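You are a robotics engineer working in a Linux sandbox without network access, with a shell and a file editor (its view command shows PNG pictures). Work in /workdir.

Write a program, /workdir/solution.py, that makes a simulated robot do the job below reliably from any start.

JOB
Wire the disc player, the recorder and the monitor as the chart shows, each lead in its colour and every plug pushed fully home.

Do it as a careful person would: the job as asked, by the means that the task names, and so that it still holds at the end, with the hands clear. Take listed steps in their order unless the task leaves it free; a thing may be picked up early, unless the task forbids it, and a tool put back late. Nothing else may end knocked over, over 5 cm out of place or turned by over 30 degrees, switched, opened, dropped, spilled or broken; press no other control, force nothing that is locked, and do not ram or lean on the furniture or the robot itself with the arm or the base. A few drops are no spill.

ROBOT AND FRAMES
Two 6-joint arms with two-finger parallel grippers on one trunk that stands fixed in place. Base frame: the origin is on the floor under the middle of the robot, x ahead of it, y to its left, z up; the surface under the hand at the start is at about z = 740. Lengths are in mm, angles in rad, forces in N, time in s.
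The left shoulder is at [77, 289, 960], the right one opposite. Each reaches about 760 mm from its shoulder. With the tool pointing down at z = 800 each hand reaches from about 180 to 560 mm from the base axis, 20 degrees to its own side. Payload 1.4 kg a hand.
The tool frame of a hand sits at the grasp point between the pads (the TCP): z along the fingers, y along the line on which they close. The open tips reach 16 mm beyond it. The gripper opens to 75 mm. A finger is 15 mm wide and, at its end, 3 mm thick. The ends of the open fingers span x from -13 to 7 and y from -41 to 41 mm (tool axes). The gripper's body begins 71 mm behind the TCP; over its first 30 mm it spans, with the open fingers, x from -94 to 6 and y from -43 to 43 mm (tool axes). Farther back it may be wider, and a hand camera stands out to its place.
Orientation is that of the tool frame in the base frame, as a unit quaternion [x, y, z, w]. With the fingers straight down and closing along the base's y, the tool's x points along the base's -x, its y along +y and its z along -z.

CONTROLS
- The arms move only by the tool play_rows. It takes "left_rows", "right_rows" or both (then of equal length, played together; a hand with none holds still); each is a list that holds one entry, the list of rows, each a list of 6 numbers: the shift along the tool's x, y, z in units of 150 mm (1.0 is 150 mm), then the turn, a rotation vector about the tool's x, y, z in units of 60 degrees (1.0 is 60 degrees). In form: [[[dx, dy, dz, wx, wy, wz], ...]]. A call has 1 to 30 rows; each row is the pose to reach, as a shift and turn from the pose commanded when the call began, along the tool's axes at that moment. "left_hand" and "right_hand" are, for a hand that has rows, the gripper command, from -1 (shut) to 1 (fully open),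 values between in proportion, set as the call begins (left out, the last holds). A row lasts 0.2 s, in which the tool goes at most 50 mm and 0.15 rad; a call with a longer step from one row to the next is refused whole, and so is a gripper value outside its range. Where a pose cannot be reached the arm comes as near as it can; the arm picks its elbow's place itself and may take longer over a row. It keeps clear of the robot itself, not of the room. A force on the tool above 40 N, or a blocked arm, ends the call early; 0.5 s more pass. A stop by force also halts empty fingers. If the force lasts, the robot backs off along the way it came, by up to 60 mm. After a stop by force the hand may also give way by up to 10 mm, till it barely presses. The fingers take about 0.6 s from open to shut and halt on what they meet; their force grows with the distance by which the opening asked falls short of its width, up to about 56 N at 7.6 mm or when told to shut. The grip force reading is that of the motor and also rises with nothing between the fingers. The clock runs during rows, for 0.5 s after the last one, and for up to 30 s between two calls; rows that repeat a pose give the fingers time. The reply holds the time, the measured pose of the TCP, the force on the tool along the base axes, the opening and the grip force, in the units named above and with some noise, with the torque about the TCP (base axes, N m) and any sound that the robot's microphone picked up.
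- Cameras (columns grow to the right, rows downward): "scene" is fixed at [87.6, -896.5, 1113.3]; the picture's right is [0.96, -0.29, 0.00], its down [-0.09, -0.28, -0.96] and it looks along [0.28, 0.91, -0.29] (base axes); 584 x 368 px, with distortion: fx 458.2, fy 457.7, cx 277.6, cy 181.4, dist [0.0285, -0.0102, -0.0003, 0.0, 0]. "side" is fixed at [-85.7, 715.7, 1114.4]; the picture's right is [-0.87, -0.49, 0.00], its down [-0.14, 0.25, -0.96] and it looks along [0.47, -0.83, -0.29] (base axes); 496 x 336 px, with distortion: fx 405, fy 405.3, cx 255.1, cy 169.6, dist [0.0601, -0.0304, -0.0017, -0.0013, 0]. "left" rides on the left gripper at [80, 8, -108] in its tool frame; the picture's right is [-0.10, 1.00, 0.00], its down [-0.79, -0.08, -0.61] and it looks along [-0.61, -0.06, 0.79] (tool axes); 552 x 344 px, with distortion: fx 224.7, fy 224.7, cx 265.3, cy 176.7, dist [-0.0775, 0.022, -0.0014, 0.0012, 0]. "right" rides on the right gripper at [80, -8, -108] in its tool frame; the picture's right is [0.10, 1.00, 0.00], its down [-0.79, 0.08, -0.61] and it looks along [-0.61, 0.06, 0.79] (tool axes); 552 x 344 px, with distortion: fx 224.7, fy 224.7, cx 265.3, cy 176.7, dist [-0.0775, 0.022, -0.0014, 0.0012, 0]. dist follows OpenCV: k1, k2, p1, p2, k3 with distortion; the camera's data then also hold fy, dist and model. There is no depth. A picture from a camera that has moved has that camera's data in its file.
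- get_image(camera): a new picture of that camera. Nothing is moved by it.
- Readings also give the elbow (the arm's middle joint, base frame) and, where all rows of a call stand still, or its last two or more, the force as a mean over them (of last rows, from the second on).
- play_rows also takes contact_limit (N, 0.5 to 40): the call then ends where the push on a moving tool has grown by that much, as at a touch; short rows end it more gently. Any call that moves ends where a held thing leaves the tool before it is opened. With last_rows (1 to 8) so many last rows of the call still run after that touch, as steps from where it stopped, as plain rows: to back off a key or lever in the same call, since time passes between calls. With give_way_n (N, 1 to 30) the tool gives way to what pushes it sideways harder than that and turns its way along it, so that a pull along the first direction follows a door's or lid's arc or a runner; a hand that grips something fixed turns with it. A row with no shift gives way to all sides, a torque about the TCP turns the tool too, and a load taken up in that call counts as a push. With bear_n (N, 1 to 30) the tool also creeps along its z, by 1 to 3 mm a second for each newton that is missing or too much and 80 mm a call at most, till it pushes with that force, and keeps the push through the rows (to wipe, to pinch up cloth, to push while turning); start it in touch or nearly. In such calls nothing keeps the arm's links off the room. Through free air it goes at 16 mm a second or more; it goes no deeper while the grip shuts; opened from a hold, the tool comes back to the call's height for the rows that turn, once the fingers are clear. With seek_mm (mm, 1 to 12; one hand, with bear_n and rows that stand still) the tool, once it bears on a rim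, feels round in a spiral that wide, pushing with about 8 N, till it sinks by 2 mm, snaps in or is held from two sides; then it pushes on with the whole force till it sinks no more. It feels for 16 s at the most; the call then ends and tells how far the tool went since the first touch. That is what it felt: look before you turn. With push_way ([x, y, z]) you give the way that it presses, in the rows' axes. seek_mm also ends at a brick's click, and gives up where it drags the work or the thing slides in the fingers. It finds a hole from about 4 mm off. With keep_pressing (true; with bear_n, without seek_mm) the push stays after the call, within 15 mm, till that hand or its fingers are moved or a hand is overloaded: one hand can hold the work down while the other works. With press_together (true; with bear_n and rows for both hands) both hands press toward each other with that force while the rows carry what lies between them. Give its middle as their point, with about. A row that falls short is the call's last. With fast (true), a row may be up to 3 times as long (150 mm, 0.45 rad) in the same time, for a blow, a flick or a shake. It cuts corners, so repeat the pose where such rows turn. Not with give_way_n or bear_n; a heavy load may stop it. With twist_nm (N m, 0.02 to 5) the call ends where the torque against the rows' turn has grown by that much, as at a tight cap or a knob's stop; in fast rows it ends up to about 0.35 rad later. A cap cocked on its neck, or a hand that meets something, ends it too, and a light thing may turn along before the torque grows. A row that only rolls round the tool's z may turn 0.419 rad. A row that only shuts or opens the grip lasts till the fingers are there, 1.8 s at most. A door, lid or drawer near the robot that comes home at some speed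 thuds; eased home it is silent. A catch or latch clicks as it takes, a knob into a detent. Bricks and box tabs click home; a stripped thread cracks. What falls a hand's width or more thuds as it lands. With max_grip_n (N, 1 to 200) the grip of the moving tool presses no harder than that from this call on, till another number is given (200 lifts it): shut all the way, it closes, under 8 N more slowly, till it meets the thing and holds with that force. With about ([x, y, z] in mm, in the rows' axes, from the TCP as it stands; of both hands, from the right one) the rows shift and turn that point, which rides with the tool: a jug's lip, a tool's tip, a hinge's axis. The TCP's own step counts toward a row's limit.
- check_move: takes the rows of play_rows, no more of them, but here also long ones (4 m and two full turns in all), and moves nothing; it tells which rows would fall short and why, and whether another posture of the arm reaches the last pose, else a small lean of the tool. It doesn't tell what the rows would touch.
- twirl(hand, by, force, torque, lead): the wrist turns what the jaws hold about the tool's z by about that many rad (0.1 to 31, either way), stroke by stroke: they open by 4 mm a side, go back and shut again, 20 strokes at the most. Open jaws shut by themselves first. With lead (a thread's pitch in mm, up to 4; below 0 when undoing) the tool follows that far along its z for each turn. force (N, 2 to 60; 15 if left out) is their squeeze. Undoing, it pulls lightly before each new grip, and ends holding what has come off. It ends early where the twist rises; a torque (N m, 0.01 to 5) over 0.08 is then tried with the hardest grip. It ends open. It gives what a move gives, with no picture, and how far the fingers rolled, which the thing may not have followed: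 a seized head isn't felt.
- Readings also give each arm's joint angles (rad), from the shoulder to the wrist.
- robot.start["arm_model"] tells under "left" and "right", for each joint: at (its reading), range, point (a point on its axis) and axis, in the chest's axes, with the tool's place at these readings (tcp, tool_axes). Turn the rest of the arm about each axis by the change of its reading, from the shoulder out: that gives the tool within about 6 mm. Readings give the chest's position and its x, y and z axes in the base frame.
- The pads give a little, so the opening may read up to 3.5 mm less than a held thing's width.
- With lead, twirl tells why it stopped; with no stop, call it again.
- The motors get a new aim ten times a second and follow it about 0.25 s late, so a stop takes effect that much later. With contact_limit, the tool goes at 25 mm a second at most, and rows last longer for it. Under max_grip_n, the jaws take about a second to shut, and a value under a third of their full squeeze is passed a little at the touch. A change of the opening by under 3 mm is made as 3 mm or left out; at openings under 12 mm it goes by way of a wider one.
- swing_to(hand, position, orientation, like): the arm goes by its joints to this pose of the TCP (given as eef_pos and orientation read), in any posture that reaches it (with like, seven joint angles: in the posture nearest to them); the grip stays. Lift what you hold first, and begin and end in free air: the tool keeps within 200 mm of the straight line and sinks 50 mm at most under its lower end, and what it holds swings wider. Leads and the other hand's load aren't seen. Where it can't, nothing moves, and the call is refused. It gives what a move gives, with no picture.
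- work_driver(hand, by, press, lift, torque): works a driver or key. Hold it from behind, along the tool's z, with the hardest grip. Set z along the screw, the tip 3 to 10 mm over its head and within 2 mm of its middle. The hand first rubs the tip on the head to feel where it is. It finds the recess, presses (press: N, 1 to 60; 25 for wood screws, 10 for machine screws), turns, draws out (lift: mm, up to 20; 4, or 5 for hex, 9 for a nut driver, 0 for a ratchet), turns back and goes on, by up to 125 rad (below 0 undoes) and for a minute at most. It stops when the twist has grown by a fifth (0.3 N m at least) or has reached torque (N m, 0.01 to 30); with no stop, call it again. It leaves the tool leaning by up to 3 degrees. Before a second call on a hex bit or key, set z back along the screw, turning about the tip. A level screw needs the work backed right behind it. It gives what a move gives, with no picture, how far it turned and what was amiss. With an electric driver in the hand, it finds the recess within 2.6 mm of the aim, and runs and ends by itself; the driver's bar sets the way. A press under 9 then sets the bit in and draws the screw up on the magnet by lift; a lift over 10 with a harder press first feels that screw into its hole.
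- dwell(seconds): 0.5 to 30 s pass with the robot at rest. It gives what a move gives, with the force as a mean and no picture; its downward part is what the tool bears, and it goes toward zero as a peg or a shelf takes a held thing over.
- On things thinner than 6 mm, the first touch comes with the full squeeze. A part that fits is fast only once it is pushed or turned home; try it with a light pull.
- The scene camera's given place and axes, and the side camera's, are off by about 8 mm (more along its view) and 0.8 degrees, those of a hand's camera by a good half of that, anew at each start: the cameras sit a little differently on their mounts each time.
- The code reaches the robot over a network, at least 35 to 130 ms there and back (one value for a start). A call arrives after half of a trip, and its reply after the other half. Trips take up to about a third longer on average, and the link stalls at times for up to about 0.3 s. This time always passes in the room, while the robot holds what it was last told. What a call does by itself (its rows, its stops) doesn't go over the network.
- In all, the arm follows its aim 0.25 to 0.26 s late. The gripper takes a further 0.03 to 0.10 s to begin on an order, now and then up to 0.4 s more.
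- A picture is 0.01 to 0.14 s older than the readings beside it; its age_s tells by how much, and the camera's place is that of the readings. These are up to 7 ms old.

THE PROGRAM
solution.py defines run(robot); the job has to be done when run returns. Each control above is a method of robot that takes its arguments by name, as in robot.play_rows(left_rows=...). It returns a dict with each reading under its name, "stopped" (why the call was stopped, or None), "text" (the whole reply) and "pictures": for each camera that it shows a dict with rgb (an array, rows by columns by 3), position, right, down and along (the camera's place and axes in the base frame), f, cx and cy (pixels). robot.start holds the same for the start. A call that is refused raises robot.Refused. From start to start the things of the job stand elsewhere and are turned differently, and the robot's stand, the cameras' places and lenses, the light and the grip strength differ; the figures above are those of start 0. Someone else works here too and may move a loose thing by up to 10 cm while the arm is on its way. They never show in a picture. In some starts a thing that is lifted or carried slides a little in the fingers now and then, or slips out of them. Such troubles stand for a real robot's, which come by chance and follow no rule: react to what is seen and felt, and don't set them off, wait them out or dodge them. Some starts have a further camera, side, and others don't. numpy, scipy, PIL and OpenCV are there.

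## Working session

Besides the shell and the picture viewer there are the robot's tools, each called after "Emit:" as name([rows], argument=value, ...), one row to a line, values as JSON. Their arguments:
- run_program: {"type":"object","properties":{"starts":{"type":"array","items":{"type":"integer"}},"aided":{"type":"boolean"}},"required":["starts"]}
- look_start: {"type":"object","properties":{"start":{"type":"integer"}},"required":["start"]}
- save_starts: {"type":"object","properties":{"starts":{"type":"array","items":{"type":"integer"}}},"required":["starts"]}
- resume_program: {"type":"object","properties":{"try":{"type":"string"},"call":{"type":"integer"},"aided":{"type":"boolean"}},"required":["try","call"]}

Start 0 reads:
time: 0.0
left_eef_pos: [315.1, 117.3, 993.5]
left_orientation: [0.001, 1.0, 0.002, 0.003]
left_wrist_force: [0.2, -0.3, -0.8]
left_moment: [0.01, 0.0, -0.01]
left_width: 75.1
left_gripper_force: 0.0
left_joint angles: [0.552, 0.3, 0.0, 1.424, 1.412, 1.578, 0.55]
left_elbow: [143.0, 249.0, 1211.9]
right_eef_pos: [333.1, -210.3, 993.3]
right_orientation: [-0.004, 1.0, 0.006, 0.0]
right_wrist_force: [0.8, -0.4, 0.0]
right_moment: [0.02, 0.01, 0.03]
right_width: 75.1
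right_gripper_force: 0.1
right_joint angles: [0.271, 0.216, 0.0, 1.532, 1.389, 1.559, 0.264]
right_elbow: [134.0, -279.0, 1217.9]
chest position: [-0.1, -0.1, 960.0]
chest axes: [[1.0, 0.0, 0.0], [0.0, 1.0, 0.0], [0.0, 0.0, 1.0]]
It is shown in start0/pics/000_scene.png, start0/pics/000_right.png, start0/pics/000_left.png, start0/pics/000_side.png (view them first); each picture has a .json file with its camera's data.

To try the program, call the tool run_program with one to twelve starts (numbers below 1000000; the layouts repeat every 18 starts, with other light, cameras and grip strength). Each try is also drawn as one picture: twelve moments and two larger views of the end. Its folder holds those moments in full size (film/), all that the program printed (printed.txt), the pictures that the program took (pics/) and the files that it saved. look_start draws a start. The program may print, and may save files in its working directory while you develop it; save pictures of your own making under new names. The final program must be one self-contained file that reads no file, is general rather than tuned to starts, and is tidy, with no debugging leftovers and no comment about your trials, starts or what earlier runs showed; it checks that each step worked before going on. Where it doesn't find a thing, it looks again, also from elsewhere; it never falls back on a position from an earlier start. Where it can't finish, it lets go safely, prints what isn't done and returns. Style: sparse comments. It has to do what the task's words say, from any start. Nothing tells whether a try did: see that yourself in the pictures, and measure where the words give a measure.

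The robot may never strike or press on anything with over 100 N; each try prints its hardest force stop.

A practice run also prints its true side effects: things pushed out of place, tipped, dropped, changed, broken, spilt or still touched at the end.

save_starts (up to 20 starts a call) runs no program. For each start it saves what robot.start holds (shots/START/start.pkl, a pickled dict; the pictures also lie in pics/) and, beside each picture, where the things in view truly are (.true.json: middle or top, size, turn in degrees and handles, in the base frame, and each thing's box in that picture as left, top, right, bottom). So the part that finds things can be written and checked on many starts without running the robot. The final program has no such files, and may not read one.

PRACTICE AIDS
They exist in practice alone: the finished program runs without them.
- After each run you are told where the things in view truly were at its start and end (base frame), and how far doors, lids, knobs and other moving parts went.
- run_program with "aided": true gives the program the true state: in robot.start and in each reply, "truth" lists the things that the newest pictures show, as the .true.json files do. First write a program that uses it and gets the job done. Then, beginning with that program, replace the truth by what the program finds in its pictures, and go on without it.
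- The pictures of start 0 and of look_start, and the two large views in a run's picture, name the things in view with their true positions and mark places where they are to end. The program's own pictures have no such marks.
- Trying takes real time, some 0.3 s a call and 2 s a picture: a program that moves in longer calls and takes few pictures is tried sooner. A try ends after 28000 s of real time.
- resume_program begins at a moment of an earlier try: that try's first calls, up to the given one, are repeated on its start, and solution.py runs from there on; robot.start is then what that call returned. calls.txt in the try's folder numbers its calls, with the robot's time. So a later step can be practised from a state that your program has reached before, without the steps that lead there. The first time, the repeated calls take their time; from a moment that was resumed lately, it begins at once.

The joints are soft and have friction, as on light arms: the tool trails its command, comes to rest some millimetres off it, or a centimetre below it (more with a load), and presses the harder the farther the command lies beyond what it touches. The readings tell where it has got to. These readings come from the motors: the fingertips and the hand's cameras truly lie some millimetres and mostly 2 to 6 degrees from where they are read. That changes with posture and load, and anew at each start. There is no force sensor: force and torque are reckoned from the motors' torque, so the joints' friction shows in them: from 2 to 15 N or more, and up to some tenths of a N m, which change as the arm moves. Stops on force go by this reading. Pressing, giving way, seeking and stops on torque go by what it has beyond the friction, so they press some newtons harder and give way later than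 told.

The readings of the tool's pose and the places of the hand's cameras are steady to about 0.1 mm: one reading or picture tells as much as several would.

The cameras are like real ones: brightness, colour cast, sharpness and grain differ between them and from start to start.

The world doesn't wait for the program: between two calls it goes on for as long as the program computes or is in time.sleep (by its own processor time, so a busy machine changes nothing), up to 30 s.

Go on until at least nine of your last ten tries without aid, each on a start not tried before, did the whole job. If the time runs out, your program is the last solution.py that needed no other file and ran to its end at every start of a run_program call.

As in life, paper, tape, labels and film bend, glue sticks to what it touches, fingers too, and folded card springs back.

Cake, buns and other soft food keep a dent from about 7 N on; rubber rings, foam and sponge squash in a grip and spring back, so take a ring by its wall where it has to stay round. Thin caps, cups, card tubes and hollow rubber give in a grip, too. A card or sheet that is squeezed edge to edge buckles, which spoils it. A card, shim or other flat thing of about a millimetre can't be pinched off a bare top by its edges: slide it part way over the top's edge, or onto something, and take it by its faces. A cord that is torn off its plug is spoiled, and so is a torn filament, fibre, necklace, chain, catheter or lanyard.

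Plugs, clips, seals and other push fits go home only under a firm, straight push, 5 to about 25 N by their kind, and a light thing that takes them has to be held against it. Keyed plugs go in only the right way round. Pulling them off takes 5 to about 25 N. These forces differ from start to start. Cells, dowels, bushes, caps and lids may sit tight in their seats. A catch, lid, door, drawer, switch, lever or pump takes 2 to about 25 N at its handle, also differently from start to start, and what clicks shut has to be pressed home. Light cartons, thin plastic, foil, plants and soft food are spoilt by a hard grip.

```bash
cd /workdir; ls -laR . | head -60; nproc; free -g; python3 -c "import cv2, scipy, numpy, sys; print(cv2.__version__, scipy.__version__, numpy.__version__, sys.version)"
```

```text
.:
total 16
drwxr-xr-x  4 agent agent 4096 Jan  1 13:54 .
drwxr-xr-x 22 root  root  4096 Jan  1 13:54 ..
drwxr-xr-x  2 agent agent 4096 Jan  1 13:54 pics
drwxr-xr-x  3 agent agent 4096 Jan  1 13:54 start0

./pics:
total 8
drwxr-xr-x 2 agent agent 4096 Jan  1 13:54 .
drwxr-xr-x 4 agent agent 4096 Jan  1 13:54 ..

./start0:
total 12
drwxr-xr-x 3 agent agent 4096 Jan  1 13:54 .
drwxr-xr-x 4 agent agent 4096 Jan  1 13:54 ..
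drwxr-xr-x 2 agent agent 4096 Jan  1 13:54 pics

./start0/pics:
total 1060
drwxr-xr-x 2 agent agent   4096 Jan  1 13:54 .
drwxr-xr-x 3 agent agent   4096 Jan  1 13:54 ..
-rw-r--r-- 1 agent agent    274 Jan  1  1970 000_left.json
-rw-r--r-- 1 agent agent 246591 Jan  1  1970 000_left.png
-rw-r--r-- 1 agent agent    274 Jan  1  1970 000_right.json
-rw-r--r-- 1 agent agent 299750 Jan  1  1970 000_right.png
-rw-r--r-- 1 agent agent    270 Jan  1  1970 000_scene.json
-rw-r--r-- 1 agent agent 273046 Jan  1  1970 000_scene.png
-rw-r--r-- 1 agent agent    277 Jan  1  1970 000_side.json
-rw-r--r-- 1 agent agent 230754 Jan  1  1970 000_side.png
2
               total        used        free      shared  buff/cache   available
Mem:               3           0           3           0           0           3
Swap:              0           0           0
4.12.0 1.16.1 2.3.5 3.13.15 (main, Aug  5 2026, 12:25:43) [GCC 15.3.0]
```

View /workdir/start0/pics/000_scene.png

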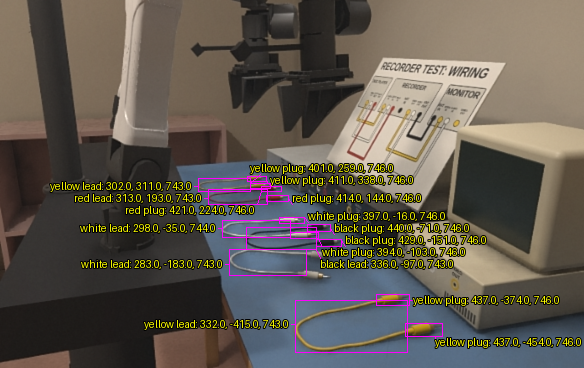

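View /workdir/start0/pics/000_right.png

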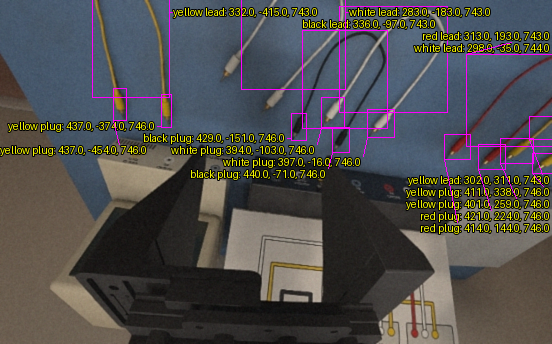

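View /workdir/start0/pics/000_left.png

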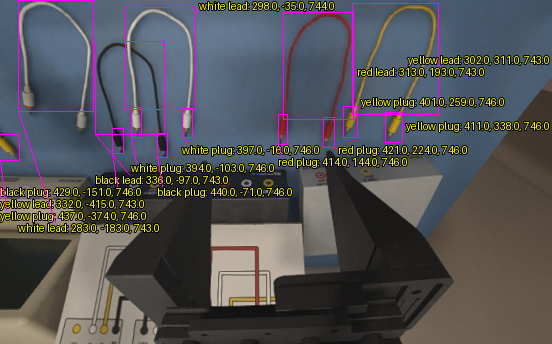

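View /workdir/start0/pics/000_side.png

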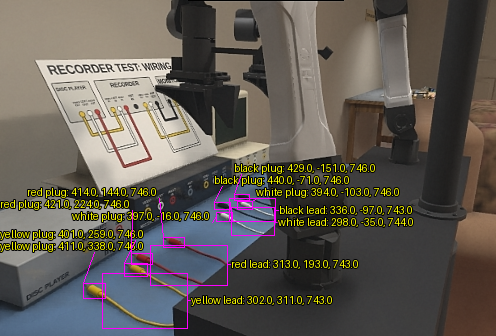

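Emit:
save_starts(starts=[0,1,2,3,4,5,6,7,8,9,10,11,12,13,14,15,16,17])

```text
shots/0: start.pkl, pics/000_scene.true.json, pics/000_right.true.json, pics/000_left.true.json, pics/000_side.true.json
shots/1: start.pkl, pics/000_scene.true.json, pics/000_right.true.json, pics/000_left.true.json, pics/000_side.true.json
shots/2: start.pkl, pics/000_scene.true.json, pics/000_right.true.json, pics/000_left.true.json, pics/000_side.true.json
shots/3: start.pkl, pics/000_scene.true.json, pics/000_right.true.json, pics/000_left.true.json, pics/000_side.true.json
shots/4: start.pkl, pics/000_scene.true.json, pics/000_right.true.json, pics/000_left.true.json, pics/000_side.true.json
shots/5: start.pkl, pics/000_scene.true.json, pics/000_right.true.json, pics/000_left.true.json, pics/000_side.true.json
shots/6: start.pkl, pics/000_scene.true.json, pics/000_right.true.json, pics/000_left.true.json, pics/000_side.true.json
shots/7: start.pkl, pics/000_scene.true.json, pics/000_right.true.json, pics/000_left.true.json, pics/000_side.true.json
shots/8: start.pkl, pics/000_scene.true.json, pics/000_right.true.json, pics/000_left.true.json, pics/000_side.true.json
shots/9: start.pkl, pics/000_scene.true.json, pics/000_right.true.json, pics/000_left.true.json, pics/000_side.true.json
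shots/10: start.pkl, pics/000_scene.true.json, pics/000_right.true.json, pics/000_left.true.json, pics/000_side.true.json
shots/11: start.pkl, pics/000_scene.true.json, pics/000_right.true.json, pics/000_left.true.json, pics/000_side.true.json
shots/12: start.pkl, pics/000_scene.true.json, pics/000_right.true.json, pics/000_left.true.json, pics/000_side.true.json
shots/13: start.pkl, pics/000_scene.true.json, pics/000_right.true.json, pics/000_left.true.json, pics/000_side.true.json
shots/14: start.pkl, pics/000_scene.true.json, pics/000_right.true.json, pics/000_left.true.json, pics/000_side.true.json
shots/15: start.pkl, pics/000_scene.true.json, pics/000_right.true.json, pics/000_left.true.json, pics/000_side.true.json
shots/16: start.pkl, pics/000_scene.true.json, pics/000_right.true.json, pics/000_left.true.json, pics/000_side.true.json
shots/17: start.pkl, pics/000_scene.true.json, pics/000_right.true.json, pics/000_left.true.json, pics/000_side.true.json
```

```bash
cd /workdir; cat start0/pics/*.json; pip list 2>/dev/null
```

```text
{"position": [233.8, 124.7, 1100.6], "right": [0.0991, 0.9951, 0.0039], "down": [0.782, -0.0803, 0.6181], "along": [0.6154, -0.0582, -0.7862], "f": 224.7, "cx": 265.3, "cy": 176.7, "fy": 224.7, "dist": [-0.0775, 0.022, -0.0014, 0.0012, 0], "model": "radial", "age_s": 0.025}{"position": [253.0, -220.4, 1100.7], "right": [-0.1039, 0.9945, 0.0123], "down": [0.7861, 0.0747, 0.6135], "along": [0.6092, 0.0735, -0.7896], "f": 224.7, "cx": 265.3, "cy": 176.7, "fy": 224.7, "dist": [-0.0775, 0.022, -0.0014, 0.0012, 0], "model": "radial", "age_s": 0.03}{"position": [87.6, -896.5, 1113.3], "right": [0.9567, -0.291, 0.0], "down": [-0.0854, -0.2806, -0.956], "along": [0.2782, 0.9146, -0.2933], "f": 458.2, "cx": 277.6, "cy": 181.4, "fy": 457.7, "dist":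 [0.0285, -0.0102, -0.0003, 0.0, 0], "model": "radial", "age_s": 0.053}{"position": [-85.7, 715.7, 1114.4], "right": [-0.8691, -0.4946, 0.0], "down": [-0.1417, 0.2491, -0.9581], "along": [0.4738, -0.8327, -0.2866], "f": 405.0, "cx": 255.1, "cy": 169.6, "fy": 405.3, "dist": [0.0601, -0.0304, -0.0017, -0.0013, 0], "model": "radial", "age_s": 0.052}
```

```bash
cd /workdir; ls -R shots/0 shots/1; cat shots/0/pics/000_scene.true.json; echo; python3 -c "
import pickle,pprint,numpy as np
s=pickle.load(open('shots/0/start.pkl','rb'))
for k,v in s.items():
    if k=='pictures':
        for c,p in v.items(): print(c,{a:(b.shape if a=='rgb' else b) for a,b in p.items()})
    else: print(k,v)
"
```

```text
shots/0:
pics
start.pkl

shots/0/pics:
000_left.json
000_left.png
000_left.true.json
000_right.json
000_right.png
000_right.true.json
000_scene.json
000_scene.png
000_scene.true.json
000_side.json
000_side.png
000_side.true.json

shots/1:
pics
start.pkl

shots/1/pics:
000_left.json
000_left.png
000_left.true.json
000_right.json
000_right.png
000_right.true.json
000_scene.json
000_scene.png
000_scene.true.json
000_side.json
000_side.png
000_side.true.json
{"time_s": 0.0, "things": [{"name": "yellow lead", "centre": [302.0, 311.0, 743.0], "corners": [[251.0, 342.0, 742.0], [245.0, 288.0, 742.0], [375.0, 262.0, 746.0], [385.0, 341.0, 746.0]], "top_z": 746.0, "box": [198, 178, 250, 191]}, {"name": "yellow plug", "centre": [411.0, 338.0, 746.0], "size": [13.0, 13.0, 56.0], "yaw": -97.0, "tilt": 90, "foot_top_z": [740.0, 753.0], "box": [247, 176, 266, 181]}, {"name": "yellow plug", "centre": [401.0, 259.0, 746.0], "size": [13.0, 13.0, 56.0], "yaw": -97.0, "tilt": 90, "foot_top_z": [740.0, 753.0], "box": [250, 183, 270, 188]}, {"name": "white lead", "centre": [298.0, -35.0, 744.0], "corners":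 [[264.0, 12.0, 742.0], [245.0, -45.0, 745.0], [369.0, -95.0, 746.0], [373.0, -8.0, 746.0]], "top_z": 746.0, "box": [222, 220, 290, 237]}, {"name": "white plug", "centre": [397.0, -16.0, 746.0], "size": [13.0, 13.0, 56.0], "yaw": -108.0, "tilt": 90, "foot_top_z": [740.0, 753.0], "box": [279, 217, 304, 223]}, {"name": "white plug", "centre": [394.0, -103.0, 746.0], "size": [13.0, 13.0, 56.0], "yaw": -107.0, "tilt": 90, "foot_top_z": [739.0, 754.0], "box": [290, 232, 318, 238]}, {"name": "red lead", "centre": [313.0, 193.0, 743.0], "corners": [[258.0, 224.0, 742.0], [261.0, 172.0, 742.0], [388.0, 146.0, 746.0], [395.0, 226.0, 746.0]], "top_z": 746.0, "box": [208, 189, 267, 204]}, {"name": "red plug", "centre": [421.0, 224.0, 746.0], "size": [13.0, 13.0, 56.0], "yaw": -95.0, "tilt": 90, "foot_top_z": [740.0, 753.0], "box": [261, 186, 281, 191]}, {"name": "red plug", "centre": [414.0, 144.0, 746.0], "size": [13.0, 13.0, 56.0], "yaw": -95.0, "tilt": 90, "foot_top_z": [740.0, 753.0], "box": [266, 195, 288, 201]}, {"name": "black lead", "centre": [336.0, -97.0, 743.0], "corners": [[301.0, -55.0, 742.0], [285.0, -114.0, 742.0], [405.0, -147.0, 746.0], [416.0, -68.0, 746.0]], "top_z": 746.0, "box": [246, 227, 316, 249]}, {"name": "black plug", "centre": [440.0, -71.0, 746.0], "size": [13.0, 13.0, 52.0], "yaw": -98.0, "tilt": 90, "foot_top_z": [740.0, 753.0], "box": [307, 224, 330, 231]}, {"name": "black plug", "centre": [429.0, -151.0, 746.0], "size": [13.0, 13.0, 52.0], "yaw": -98.0, "tilt": 90, "foot_top_z": [740.0, 753.0], "box": [316, 239, 341, 246]}, {"name": "yellow lead", "centre": [332.0, -415.0, 743.0], "corners": [[411.0, -374.0, 746.0], [278.0, -390.0, 742.0], [278.0, -444.0, 742.0], [411.0, -454.0, 746.0]], "top_z": 746.0, "box": [295, 300, 407, 352]}, {"name": "yellow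 plug", "centre": [437.0, -374.0, 746.0], "size": [13.0, 13.0, 56.0], "yaw": -90.0, "tilt": 90, "foot_top_z": [740.0, 753.0], "box": [376, 294, 409, 305]}, {"name": "yellow plug", "centre": [437.0, -454.0, 746.0], "size": [13.0, 13.0, 56.0], "yaw": -90.0, "tilt": 90, "foot_top_z": [740.0, 753.0], "box": [405, 323, 442, 336]}, {"name": "white lead", "centre": [283.0, -183.0, 743.0], "corners": [[262.0, -133.0, 742.0], [230.0, -184.0, 742.0], [327.0, -257.0, 746.0], [368.0, -188.0, 746.0]], "top_z": 746.0, "box": [229, 249, 306, 275]}]}
stopped None
text time: 0.0
left_eef_pos: [315.1, 117.3, 993.5]
left_orientation: [0.001, 1.0, 0.002, 0.003]
left_wrist_force: [0.2, -0.3, -0.8]
left_moment: [0.01, 0.0, -0.01]
left_width: 75.1
left_gripper_force: 0.0
left_joint angles: [0.552, 0.3, 0.0, 1.424, 1.412, 1.578, 0.55]
left_elbow: [143.0, 249.0, 1211.9]
right_eef_pos: [333.1, -210.3, 993.3]
right_orientation: [-0.004, 1.0, 0.006, 0.0]
right_wrist_force: [0.8, -0.4, 0.0]
right_moment: [0.02, 0.01, 0.03]
right_width: 75.1
right_gripper_force: 0.1
right_joint angles: [0.271, 0.216, 0.0, 1.532, 1.389, 1.559, 0.264]
right_elbow: [134.0, -279.0, 1217.9]
chest position: [-0.1, -0.1, 960.0]
chest axes: [[1.0, 0.0, 0.0], [0.0, 1.0, 0.0], [0.0, 0.0, 1.0]]
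time 0.0
left_eef_pos [315.1, 117.3, 993.5]
left_orientation [0.001, 1.0, 0.002, 0.003]
left_wrist_force [0.2, -0.3, -0.8]
left_moment [0.01, 0.0, -0.01]
left_width 75.1
left_gripper_force 0.0
left_joint angles [0.552, 0.3, 0.0, 1.424, 1.412, 1.578, 0.55]
left_elbow [143.0, 249.0, 1211.9]
right_eef_pos [333.1, -210.3, 993.3]
right_orientation [-0.004, 1.0, 0.006, 0.0]
right_wrist_force [0.8, -0.4, 0.0]
right_moment [0.02, 0.01, 0.03]
right_width 75.1
right_gripper_force 0.1
right_joint angles [0.271, 0.216, 0.0, 1.532, 1.389, 1.559, 0.264]
right_elbow [134.0, -279.0, 1217.9]
chest position [-0.1, -0.1, 960.0]
chest axes [[1.0, 0.0, 0.0], [0.0, 1.0, 0.0], [0.0, 0.0, 1.0]]
scene {'position': array([  87.6, -896.5, 1113.3]), 'right': array([ 0.9567, -0.291 ,  0.    ]), 'down': array([-0.0854, -0.2806, -0.956 ]), 'along': array([ 0.2782,  0.9146, -0.2933]), 'f': 458.2, 'cx': 277.6, 'cy': 181.4, 'fy': 457.7, 'dist': array([ 0.0285, -0.0102, -0.0003,  0.    ,  0.    ]), 'model': 'radial', 'age_s': 0.053, 'rgb': (368, 584, 3)}
right {'position': array([ 253. , -220.4, 1100.7]), 'right': array([-0.1039,  0.9945,  0.0123]), 'down': array([0.7861, 0.0747, 0.6135]), 'along': array([ 0.6092,  0.0735, -0.7896]), 'f': 224.7, 'cx': 265.3, 'cy': 176.7, 'fy': 224.7, 'dist': array([-0.0775,  0.022 , -0.0014,  0.0012,  0.    ]), 'model': 'radial', 'age_s': 0.03, 'rgb': (344, 552, 3)}
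left {'position': array([ 233.8,  124.7, 1100.6]), 'right': array([0.0991, 0.9951, 0.0039]), 'down': array([ 0.782 , -0.0803,  0.6181]), 'along': array([ 0.6154, -0.0582, -0.7862]), 'f': 224.7, 'cx': 265.3, 'cy': 176.7, 'fy': 224.7, 'dist': array([-0.0775,  0.022 , -0.0014,  0.0012,  0.    ]), 'model': 'radial', 'age_s': 0.025, 'rgb': (344, 552, 3)}
side {'position': array([ -85.7,  715.7, 1114.4]), 'right': array([-0.8691, -0.4946,  0.    ]), 'down': array([-0.1417,  0.2491, -0.9581]), 'along': array([ 0.4738, -0.8327, -0.2866]), 'f': 405.0, 'cx': 255.1, 'cy': 169.6, 'fy': 405.3, 'dist': array([ 0.0601, -0.0304, -0.0017, -0.0013,  0.    ]), 'model': 'radial', 'age_s': 0.052, 'rgb': (336, 496, 3)}
arm_model {'left': {'at': [0.5517, 0.30002, 0.0, 1.42401, 1.41267, 1.57743, 0.55048], 'range': [[-2.58309, 3.01942], [-1.53589, 2.05949], [0.0, 0.0], [0.03491, 3.05433], [-1.53589, 1.53589], [0.03491, 3.10669], [-2.05949, 2.05949]], 'point': [[60.0, 300.0, -40.9], [77.0, 289.5, 0.0], [77.0, 289.5, 0.0], [143.5, 248.6, 252.2], [357.5, 116.9, 274.1], [391.4, 96.0, 200.3], [358.1, 116.8, 164.8]], 'axis': [[0.0, 0.0, -1.0], [0.5242, 0.8516, 0.0], [0.0, 0.0, 0.0], [0.5242, 0.8516, 0.0], [0.5242, 0.8516, 0.0], [0.8516, -0.5242, 0.0049], [-0.0077, -0.0031, 1.0]], 'slides': [False, False, False, False, False, False, False], 'tcp': [315.1, 117.3, 33.5], 'tool_axes': [[-1.0, 0.0012, -0.0077], [0.0012, 1.0, 0.0031], [0.0077, 0.0031, -1.0]]}, 'right': {'at': [0.27088, 0.21694, 0.0, 1.5317, 1.38911, 1.55893, 0.26389], 'range': [[-2.58309, 3.01942], [-1.53589, 2.05949], [0.0, 0.0], [0.03491, 3.05433], [-1.53589, 1.53589], [0.03491, 3.10669], [-2.05949, 2.05949]], 'point': [[60.0, -300.0, -40.9], [79.3, -294.6, 0.0], [79.3, -294.6, 0.0], [134.0, -279.4, 257.8], [376.6, -212.0, 273.5], [414.9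, -201.4, 199.7], [376.9, -211.6, 164.2]], 'axis': [[0.0, 0.0, 1.0], [-0.2676, 0.9635, 0.0], [0.0, 0.0, 0.0], [-0.2676, 0.9635, 0.0], [-0.2676, 0.9635, 0.0], [-0.9635, -0.2676, -0.0039], [0.0006, 0.0124, -0.9999]], 'slides': [False, False, False, False, False, False, False], 'tcp': [333.0, -210.2, 33.2], 'tool_axes': [[-1.0, -0.0071, -0.0007], [-0.0071, 0.9999, 0.0124], [0.0006, 0.0124, -0.9999]]}}
```

```bash
cd /workdir; mkdir -p w; cat > w/mont.py <<'E'
import cv2, numpy as np, sys
def mont(files, cols, out, size=None, scale=1):
    ims=[]
    for f in files:
        im=cv2.imread(f) if isinstance(f,str) else f
        if im is None: im=np.zeros((100,100,3),np.uint8)
        if scale!=1: im=cv2.resize(im,None,fx=scale,fy=scale,interpolation=cv2.INTER_CUBIC)
        ims.append(im)
    H=max(i.shape[0] for i in ims); W=max(i.shape[1] for i in ims)
    rows=(len(ims)+cols-1)//cols
    M=np.zeros((rows*H,cols*W,3),np.uint8)
    for k,i in enumerate(ims):
        M[k//cols*H:k//cols*H+i.shape[0],k%cols*W:k%cols*W+i.shape[1]]=i
    cv2.imwrite(out,M)
if __name__=='__main__':
    mont(sys.argv[4:],int(sys.argv[2]),sys.argv[1],scale=float(sys.argv[3]))
E
python3 w/mont.py w/a.png 3 1 shots/{0,1,2,3,4,5,6,7,8}/pics/000_scene.png
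python3 w/mont.py w/b.png 3 1 shots/{9,10,11,12,13,14,15,16,17}/pics/000_scene.png
python3 w/mont.py w/c.png 3 1 shots/{0,1,2,3,4,5,6,7,8}/pics/000_left.png
```

```text
(no output)
```

View /workdir/w/a.png

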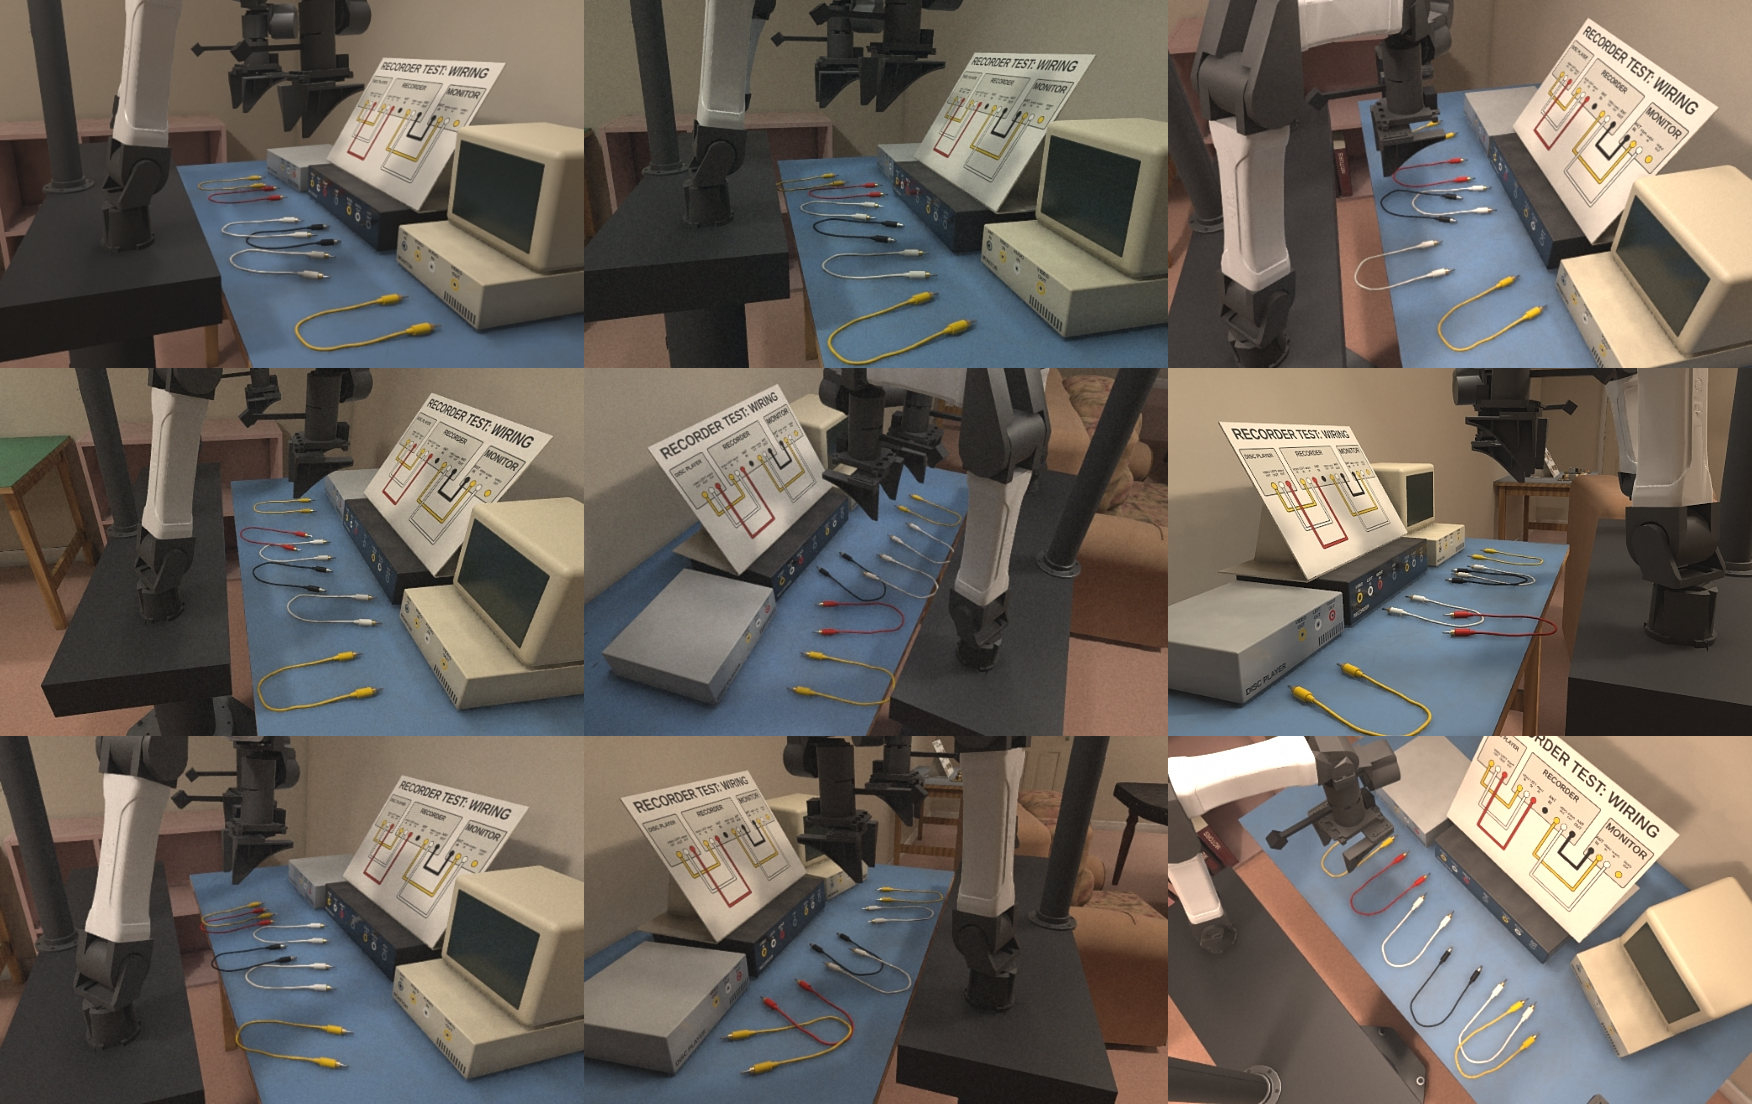

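View /workdir/w/b.png

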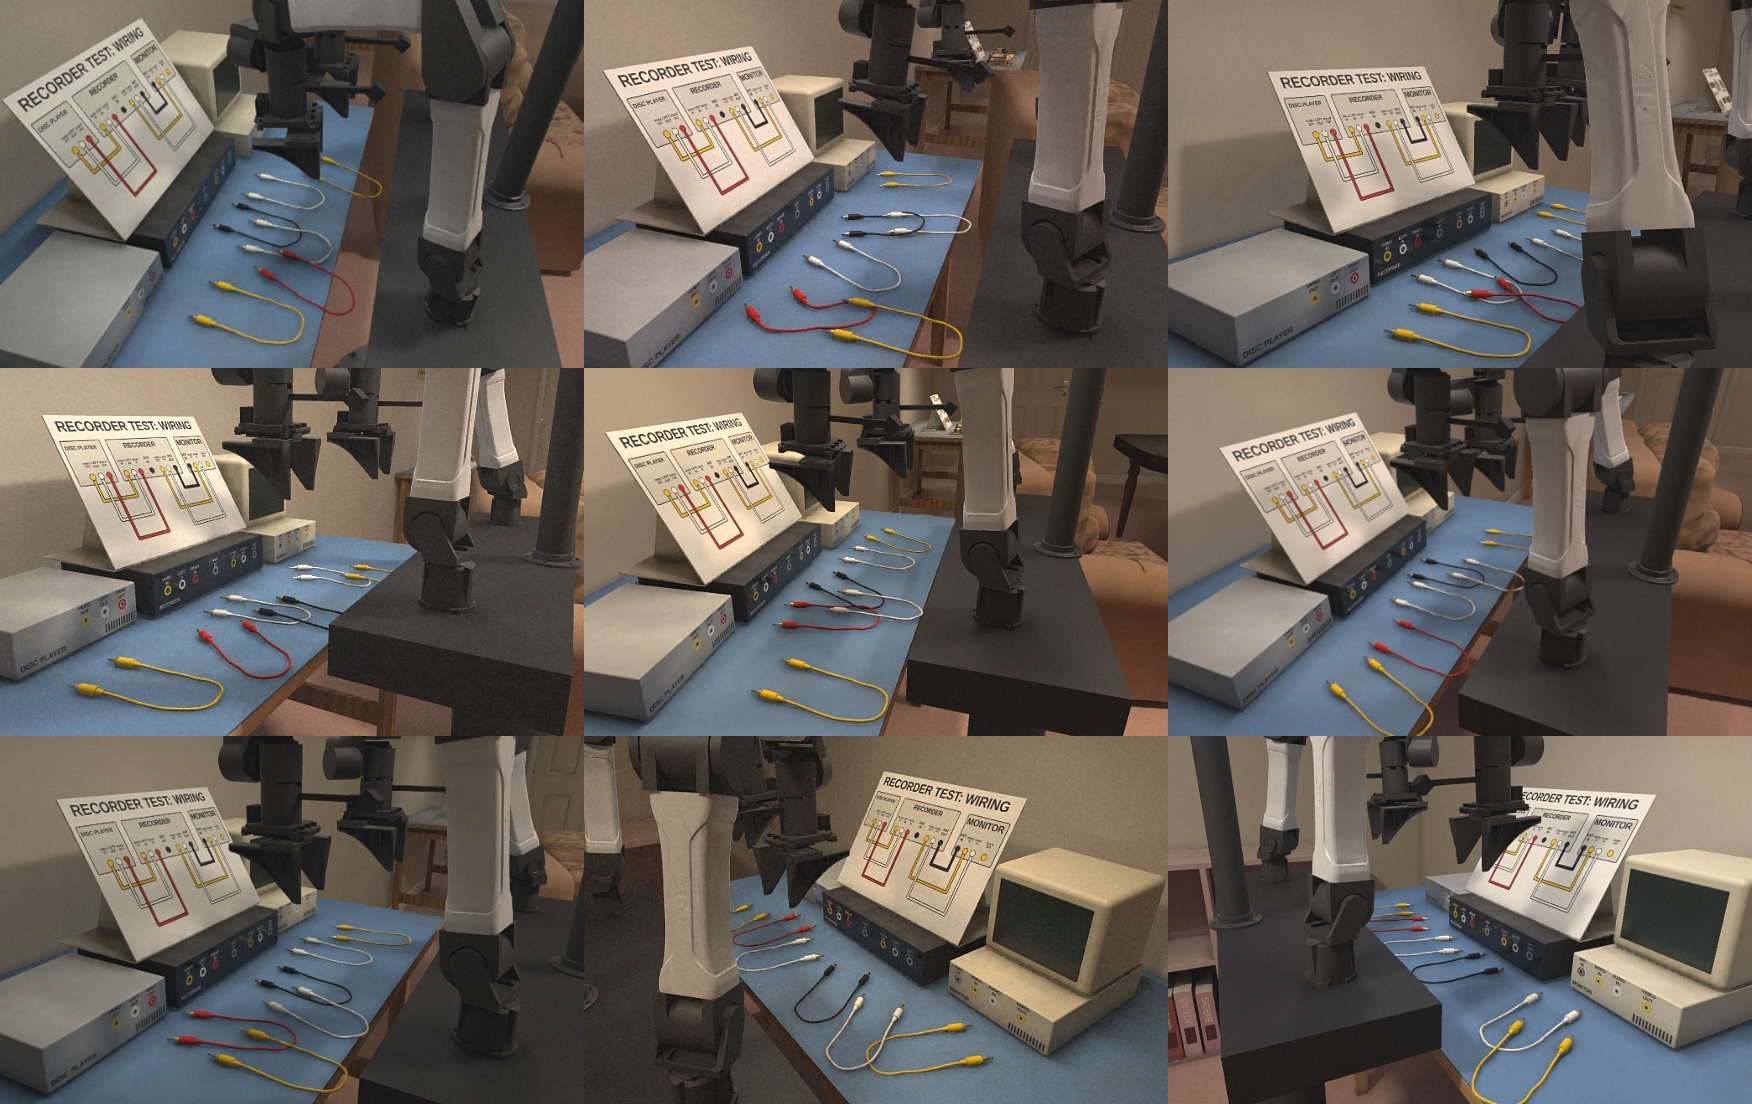

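View /workdir/w/c.png

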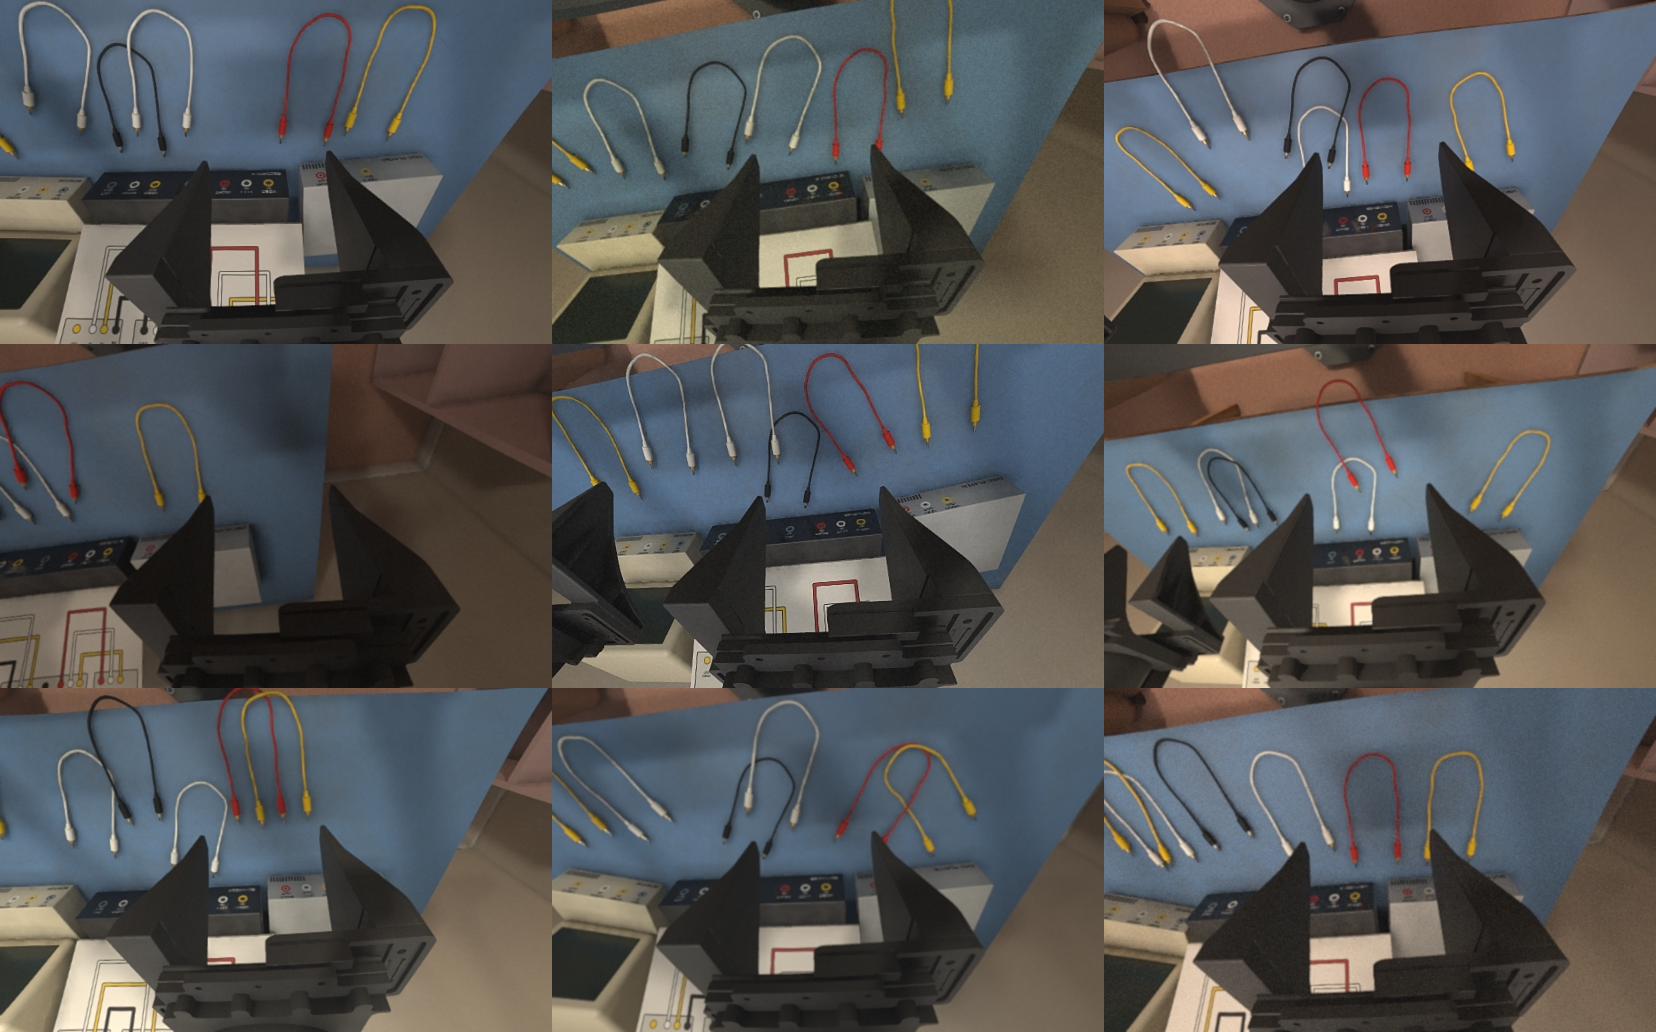

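```bash
cd /workdir; python3 -c "
import cv2
a=cv2.imread('shots/8/pics/000_scene.png')[0:240,260:584]
cv2.imwrite('w/a.png',cv2.resize(a,None,fx=4,fy=4,interpolation=cv2.INTER_CUBIC))
a=cv2.imread('shots/16/pics/000_scene.png')[20:368,200:584]
cv2.imwrite('w/b.png',cv2.resize(a,None,fx=3.5,fy=3.5,interpolation=cv2.INTER_CUBIC))
"
python3 - <<'E'
import json,glob,pickle,numpy as np
for s in range(18):
    d={}
    for f in glob.glob(f'/workdir/shots/{s}/pics/*.true.json'):
        for t in json.load(open(f))['things']:
            d[(t['name'],tuple(t['centre']))]=t
    st=pickle.load(open(f'/workdir/shots/{s}/start.pkl','rb'))
    print(s,list(st['pictures']),st['left_eef_pos'],st['right_eef_pos'],st['chest position'])
    print('   ',' '.join(f"{k[0][0]}({k[1][0]:.0f},{k[1][1]:.0f},{k[1][2]:.0f},{t['yaw']+90:.0f})" for k,t in sorted(d.items(),key=lambda a:-a[0][1][1]) if 'plug' in k[0]))
    print('   ',set(k[0] for k in d if 'plug' not in k[0] and 'lead' not in k[0]))
E
```

```text
0 ['scene', 'right', 'left', 'side'] [315.1, 117.3, 993.5] [333.1, -210.3, 993.3] [-0.1, -0.1, 960.0]
    y(411,338,746,-7) y(401,259,746,-7) r(421,224,746,-5) r(414,144,746,-5) w(397,-16,746,-18) b(440,-71,746,-8) w(394,-103,746,-17) b(429,-151,746,-8) y(437,-374,746,0) y(437,-454,746,0)
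    set()
1 ['scene', 'right', 'left', 'side'] [270.7, 42.2, 995.2] [316.2, -238.1, 1021.5] [-0.0, 0.1, 960.0]
    y(332,280,746,9) y(345,201,746,9) r(427,165,746,-5) r(420,85,746,-5) w(388,11,746,-28) w(350,-59,746,-28) b(399,-112,746,-30) b(359,-181,746,-30) y(360,-394,746,16) y(382,-471,746,16)
    set()
2 ['scene', 'right', 'left', 'side'] [288.5, 167.2, 993.2] [262.1, -66.8, 993.8] [-0.2, -0.2, 960.3]
    y(453,426,746,21) y(482,352,746,21) r(471,228,746,-3) r(467,148,746,-3) w(495,107,746,-9) b(423,90,747,-22) w(483,28,746,-9) b(391,17,746,-24) y(467,-175,746,17) y(491,-251,746,17)
    set()
3 ['scene', 'right', 'left', 'side'] [274.3, 447.4, 990.9] [308.8, -121.9, 994.1] [-0.1, 0.1, 960.0]
    y(433,338,746,-9) y(421,259,746,-9) r(376,112,746,-31) w(414,64,746,-6) r(333,45,747,-31) w(407,-15,746,-5) b(388,-65,746,-25) b(354,-137,746,-25) y(369,-340,746,5) y(375,-420,746,5)
    set()
4 ['scene', 'right', 'left', 'side'] [285.5, 174.3, 1024.6] [268.0, -46.6, 994.2] [-0.1, 0.0, 960.0]
    y(337,427,746,13) y(355,349,746,13) r(361,287,746,27) r(397,216,746,27) b(456,123,746,-19) w(347,88,747,-7) b(430,47,746,-19) w(337,8,746,-7) y(377,-226,746,-12) y(361,-304,746,-12)
    set()
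5 ['scene', 'right', 'left', 'side'] [250.3, 104.9, 1030.7] [303.1, -135.4, 994.3] [0.0, -0.1, 960.0]
    y(497,373,746,-20) y(470,298,746,-20) r(361,127,746,19) w(506,72,746,-9) r(387,52,747,19) w(493,-7,746,-9) b(455,-149,746,6) b(468,-229,746,10) y(468,-368,746,-9) y(456,-447,746,-9)
    set()
6 ['scene', 'right', 'left', 'side'] [327.4, 219.5, 993.6] [265.9, -57.3, 994.5] [0.0, -0.1, 959.9]
    y(401,298,746,9) r(403,255,746,8) y(413,219,746,8) r(402,178,746,3) w(520,121,746,-18) b(388,47,746,-8) w(496,45,746,-19) b(394,-14,747,3) y(409,-264,746,-31) y(368,-333,746,-31)
    set()
7 ['scene', 'right', 'left', 'side'] [284.5, 174.4, 993.2] [254.5, -92.8, 1028.6] [-0.2, 0.1, 960.1]
    y(373,422,746,38) y(444,368,746,32) r(437,274,747,-28) r(401,202,746,-28) w(371,123,746,-21) b(432,60,746,-31) w(337,49,747,-21) b(392,-8,746,-31) y(356,-255,746,16) y(377,-332,746,16)
    set()
8 ['scene', 'right', 'left', 'side'] [331.9, 216.7, 993.4] [274.9, -444.2, 989.4] [-0.1, 0.1, 959.9]
    y(495,392,746,-1) y(494,312,746,-1) r(486,256,746,-1) r(485,176,746,-1) w(446,136,746,12) w(462,58,746,12) b(404,-6,746,14) b(423,-84,746,14) y(446,-195,746,-8) y(413,-265,746,-2)
    set()
9 ['scene', 'right', 'left', 'side'] [292.0, 159.3, 993.7] [267.6, -42.0, 994.5] [-0.1, 0.1, 959.9]
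    y(444,346,746,-4) y(438,266,746,-4) r(370,215,746,-22) w(420,162,746,1) r(342,160,750,-11) b(493,120,746,-6) w(423,83,747,-3) b(480,41,746,-7) y(357,-120,746,-19) y(331,-195,746,-19)
    set()
10 ['scene', 'right', 'left', 'side'] [298.1, 147.7, 993.6] [280.4, -429.5, 991.5] [0.0, -0.1, 960.0]
    y(345,292,746,2) r(492,292,746,-34) r(446,226,746,-34) y(348,213,747,2) w(469,122,746,-21) w(441,47,746,-21) b(436,-1,746,24) b(469,-74,746,24) y(449,-281,746,23) y(481,-354,746,23)
    set()
11 ['scene', 'right', 'left', 'side'] [268.4, 40.6, 995.1] [293.0, -159.4, 993.0] [0.2, -0.3, 959.9]
    y(407,193,746,16) y(429,117,746,15) w(495,40,746,3) r(389,38,750,214) r(381,-30,746,150) w(499,-40,746,3) b(481,-115,746,-26) b(446,-187,746,-26) y(497,-409,746,3) y(501,-489,746,3)
    set()
12 ['scene', 'right', 'left', 'side'] [290.7, 266.1, 992.5] [267.2, -48.6, 993.9] [-0.1, -0.0, 959.9]
    y(455,539,746,10) y(469,460,746,10) r(426,328,746,-29) r(387,258,746,-29) w(464,237,746,13) b(394,191,747,-1) w(483,160,746,14) b(390,112,746,-3) y(337,-91,747,6) y(346,-170,746,7)
    set()
13 ['scene', 'right', 'left', 'side'] [332.2, 211.6, 993.5] [266.0, -56.0, 994.3] [-0.1, -0.0, 960.0]
    y(370,424,746,-5) y(363,344,746,-5) r(427,242,746,12) w(355,165,747,2) r(441,165,746,15) w(356,85,747,1) b(441,77,746,-24) b(404,8,746,-28) y(407,-250,746,-25) y(373,-323,746,-25)
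    set()
14 ['scene', 'right', 'left', 'side'] [286.0, 173.9, 1027.6] [266.8, -45.9, 994.5] [0.0, 0.1, 960.1]
    y(398,419,746,-16) y(376,342,746,-16) r(393,300,746,-5) r(387,220,746,-4) w(436,158,746,1) w(436,78,746,1) b(457,46,746,6) b(465,-33,746,6) y(364,-193,746,13) y(382,-271,746,13)
    set()
15 ['scene', 'right', 'left', 'side'] [317.7, 233.2, 993.2] [269.1, -31.8, 994.6] [0.1, -0.0, 959.9]
    y(394,342,746,2) r(476,331,746,21) y(391,261,747,0) r(505,256,746,21) w(407,166,746,-13) b(464,96,746,-4) w(388,88,747,-13) b(458,16,746,-4) y(433,-210,746,15) y(454,-288,746,15)
    set()
16 ['scene', 'right', 'left', 'side'] [331.1, 216.0, 993.2] [258.5, -86.8, 993.6] [-0.0, -0.1, 959.9]
    y(382,393,746,11) y(398,314,746,11) r(459,267,746,-1) r(457,187,746,-1) w(419,137,746,-14) w(399,60,746,-14) b(404,-5,746,29) b(442,-75,746,29) y(487,-290,746,-25) y(453,-362,746,-25)
    set()
17 ['scene', 'right', 'left', 'side'] [262.0, 80.9, 993.9] [313.7, -239.0, 993.0] [0.0, -0.0, 959.8]
    y(407,308,746,-17) y(383,232,746,-17) r(399,175,746,-24) r(367,102,746,-24) w(398,15,746,-19) w(372,-60,746,-19) b(408,-106,746,-4) b(402,-186,746,-4) y(327,-373,747,29) y(365,-444,746,28)
    set()
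```

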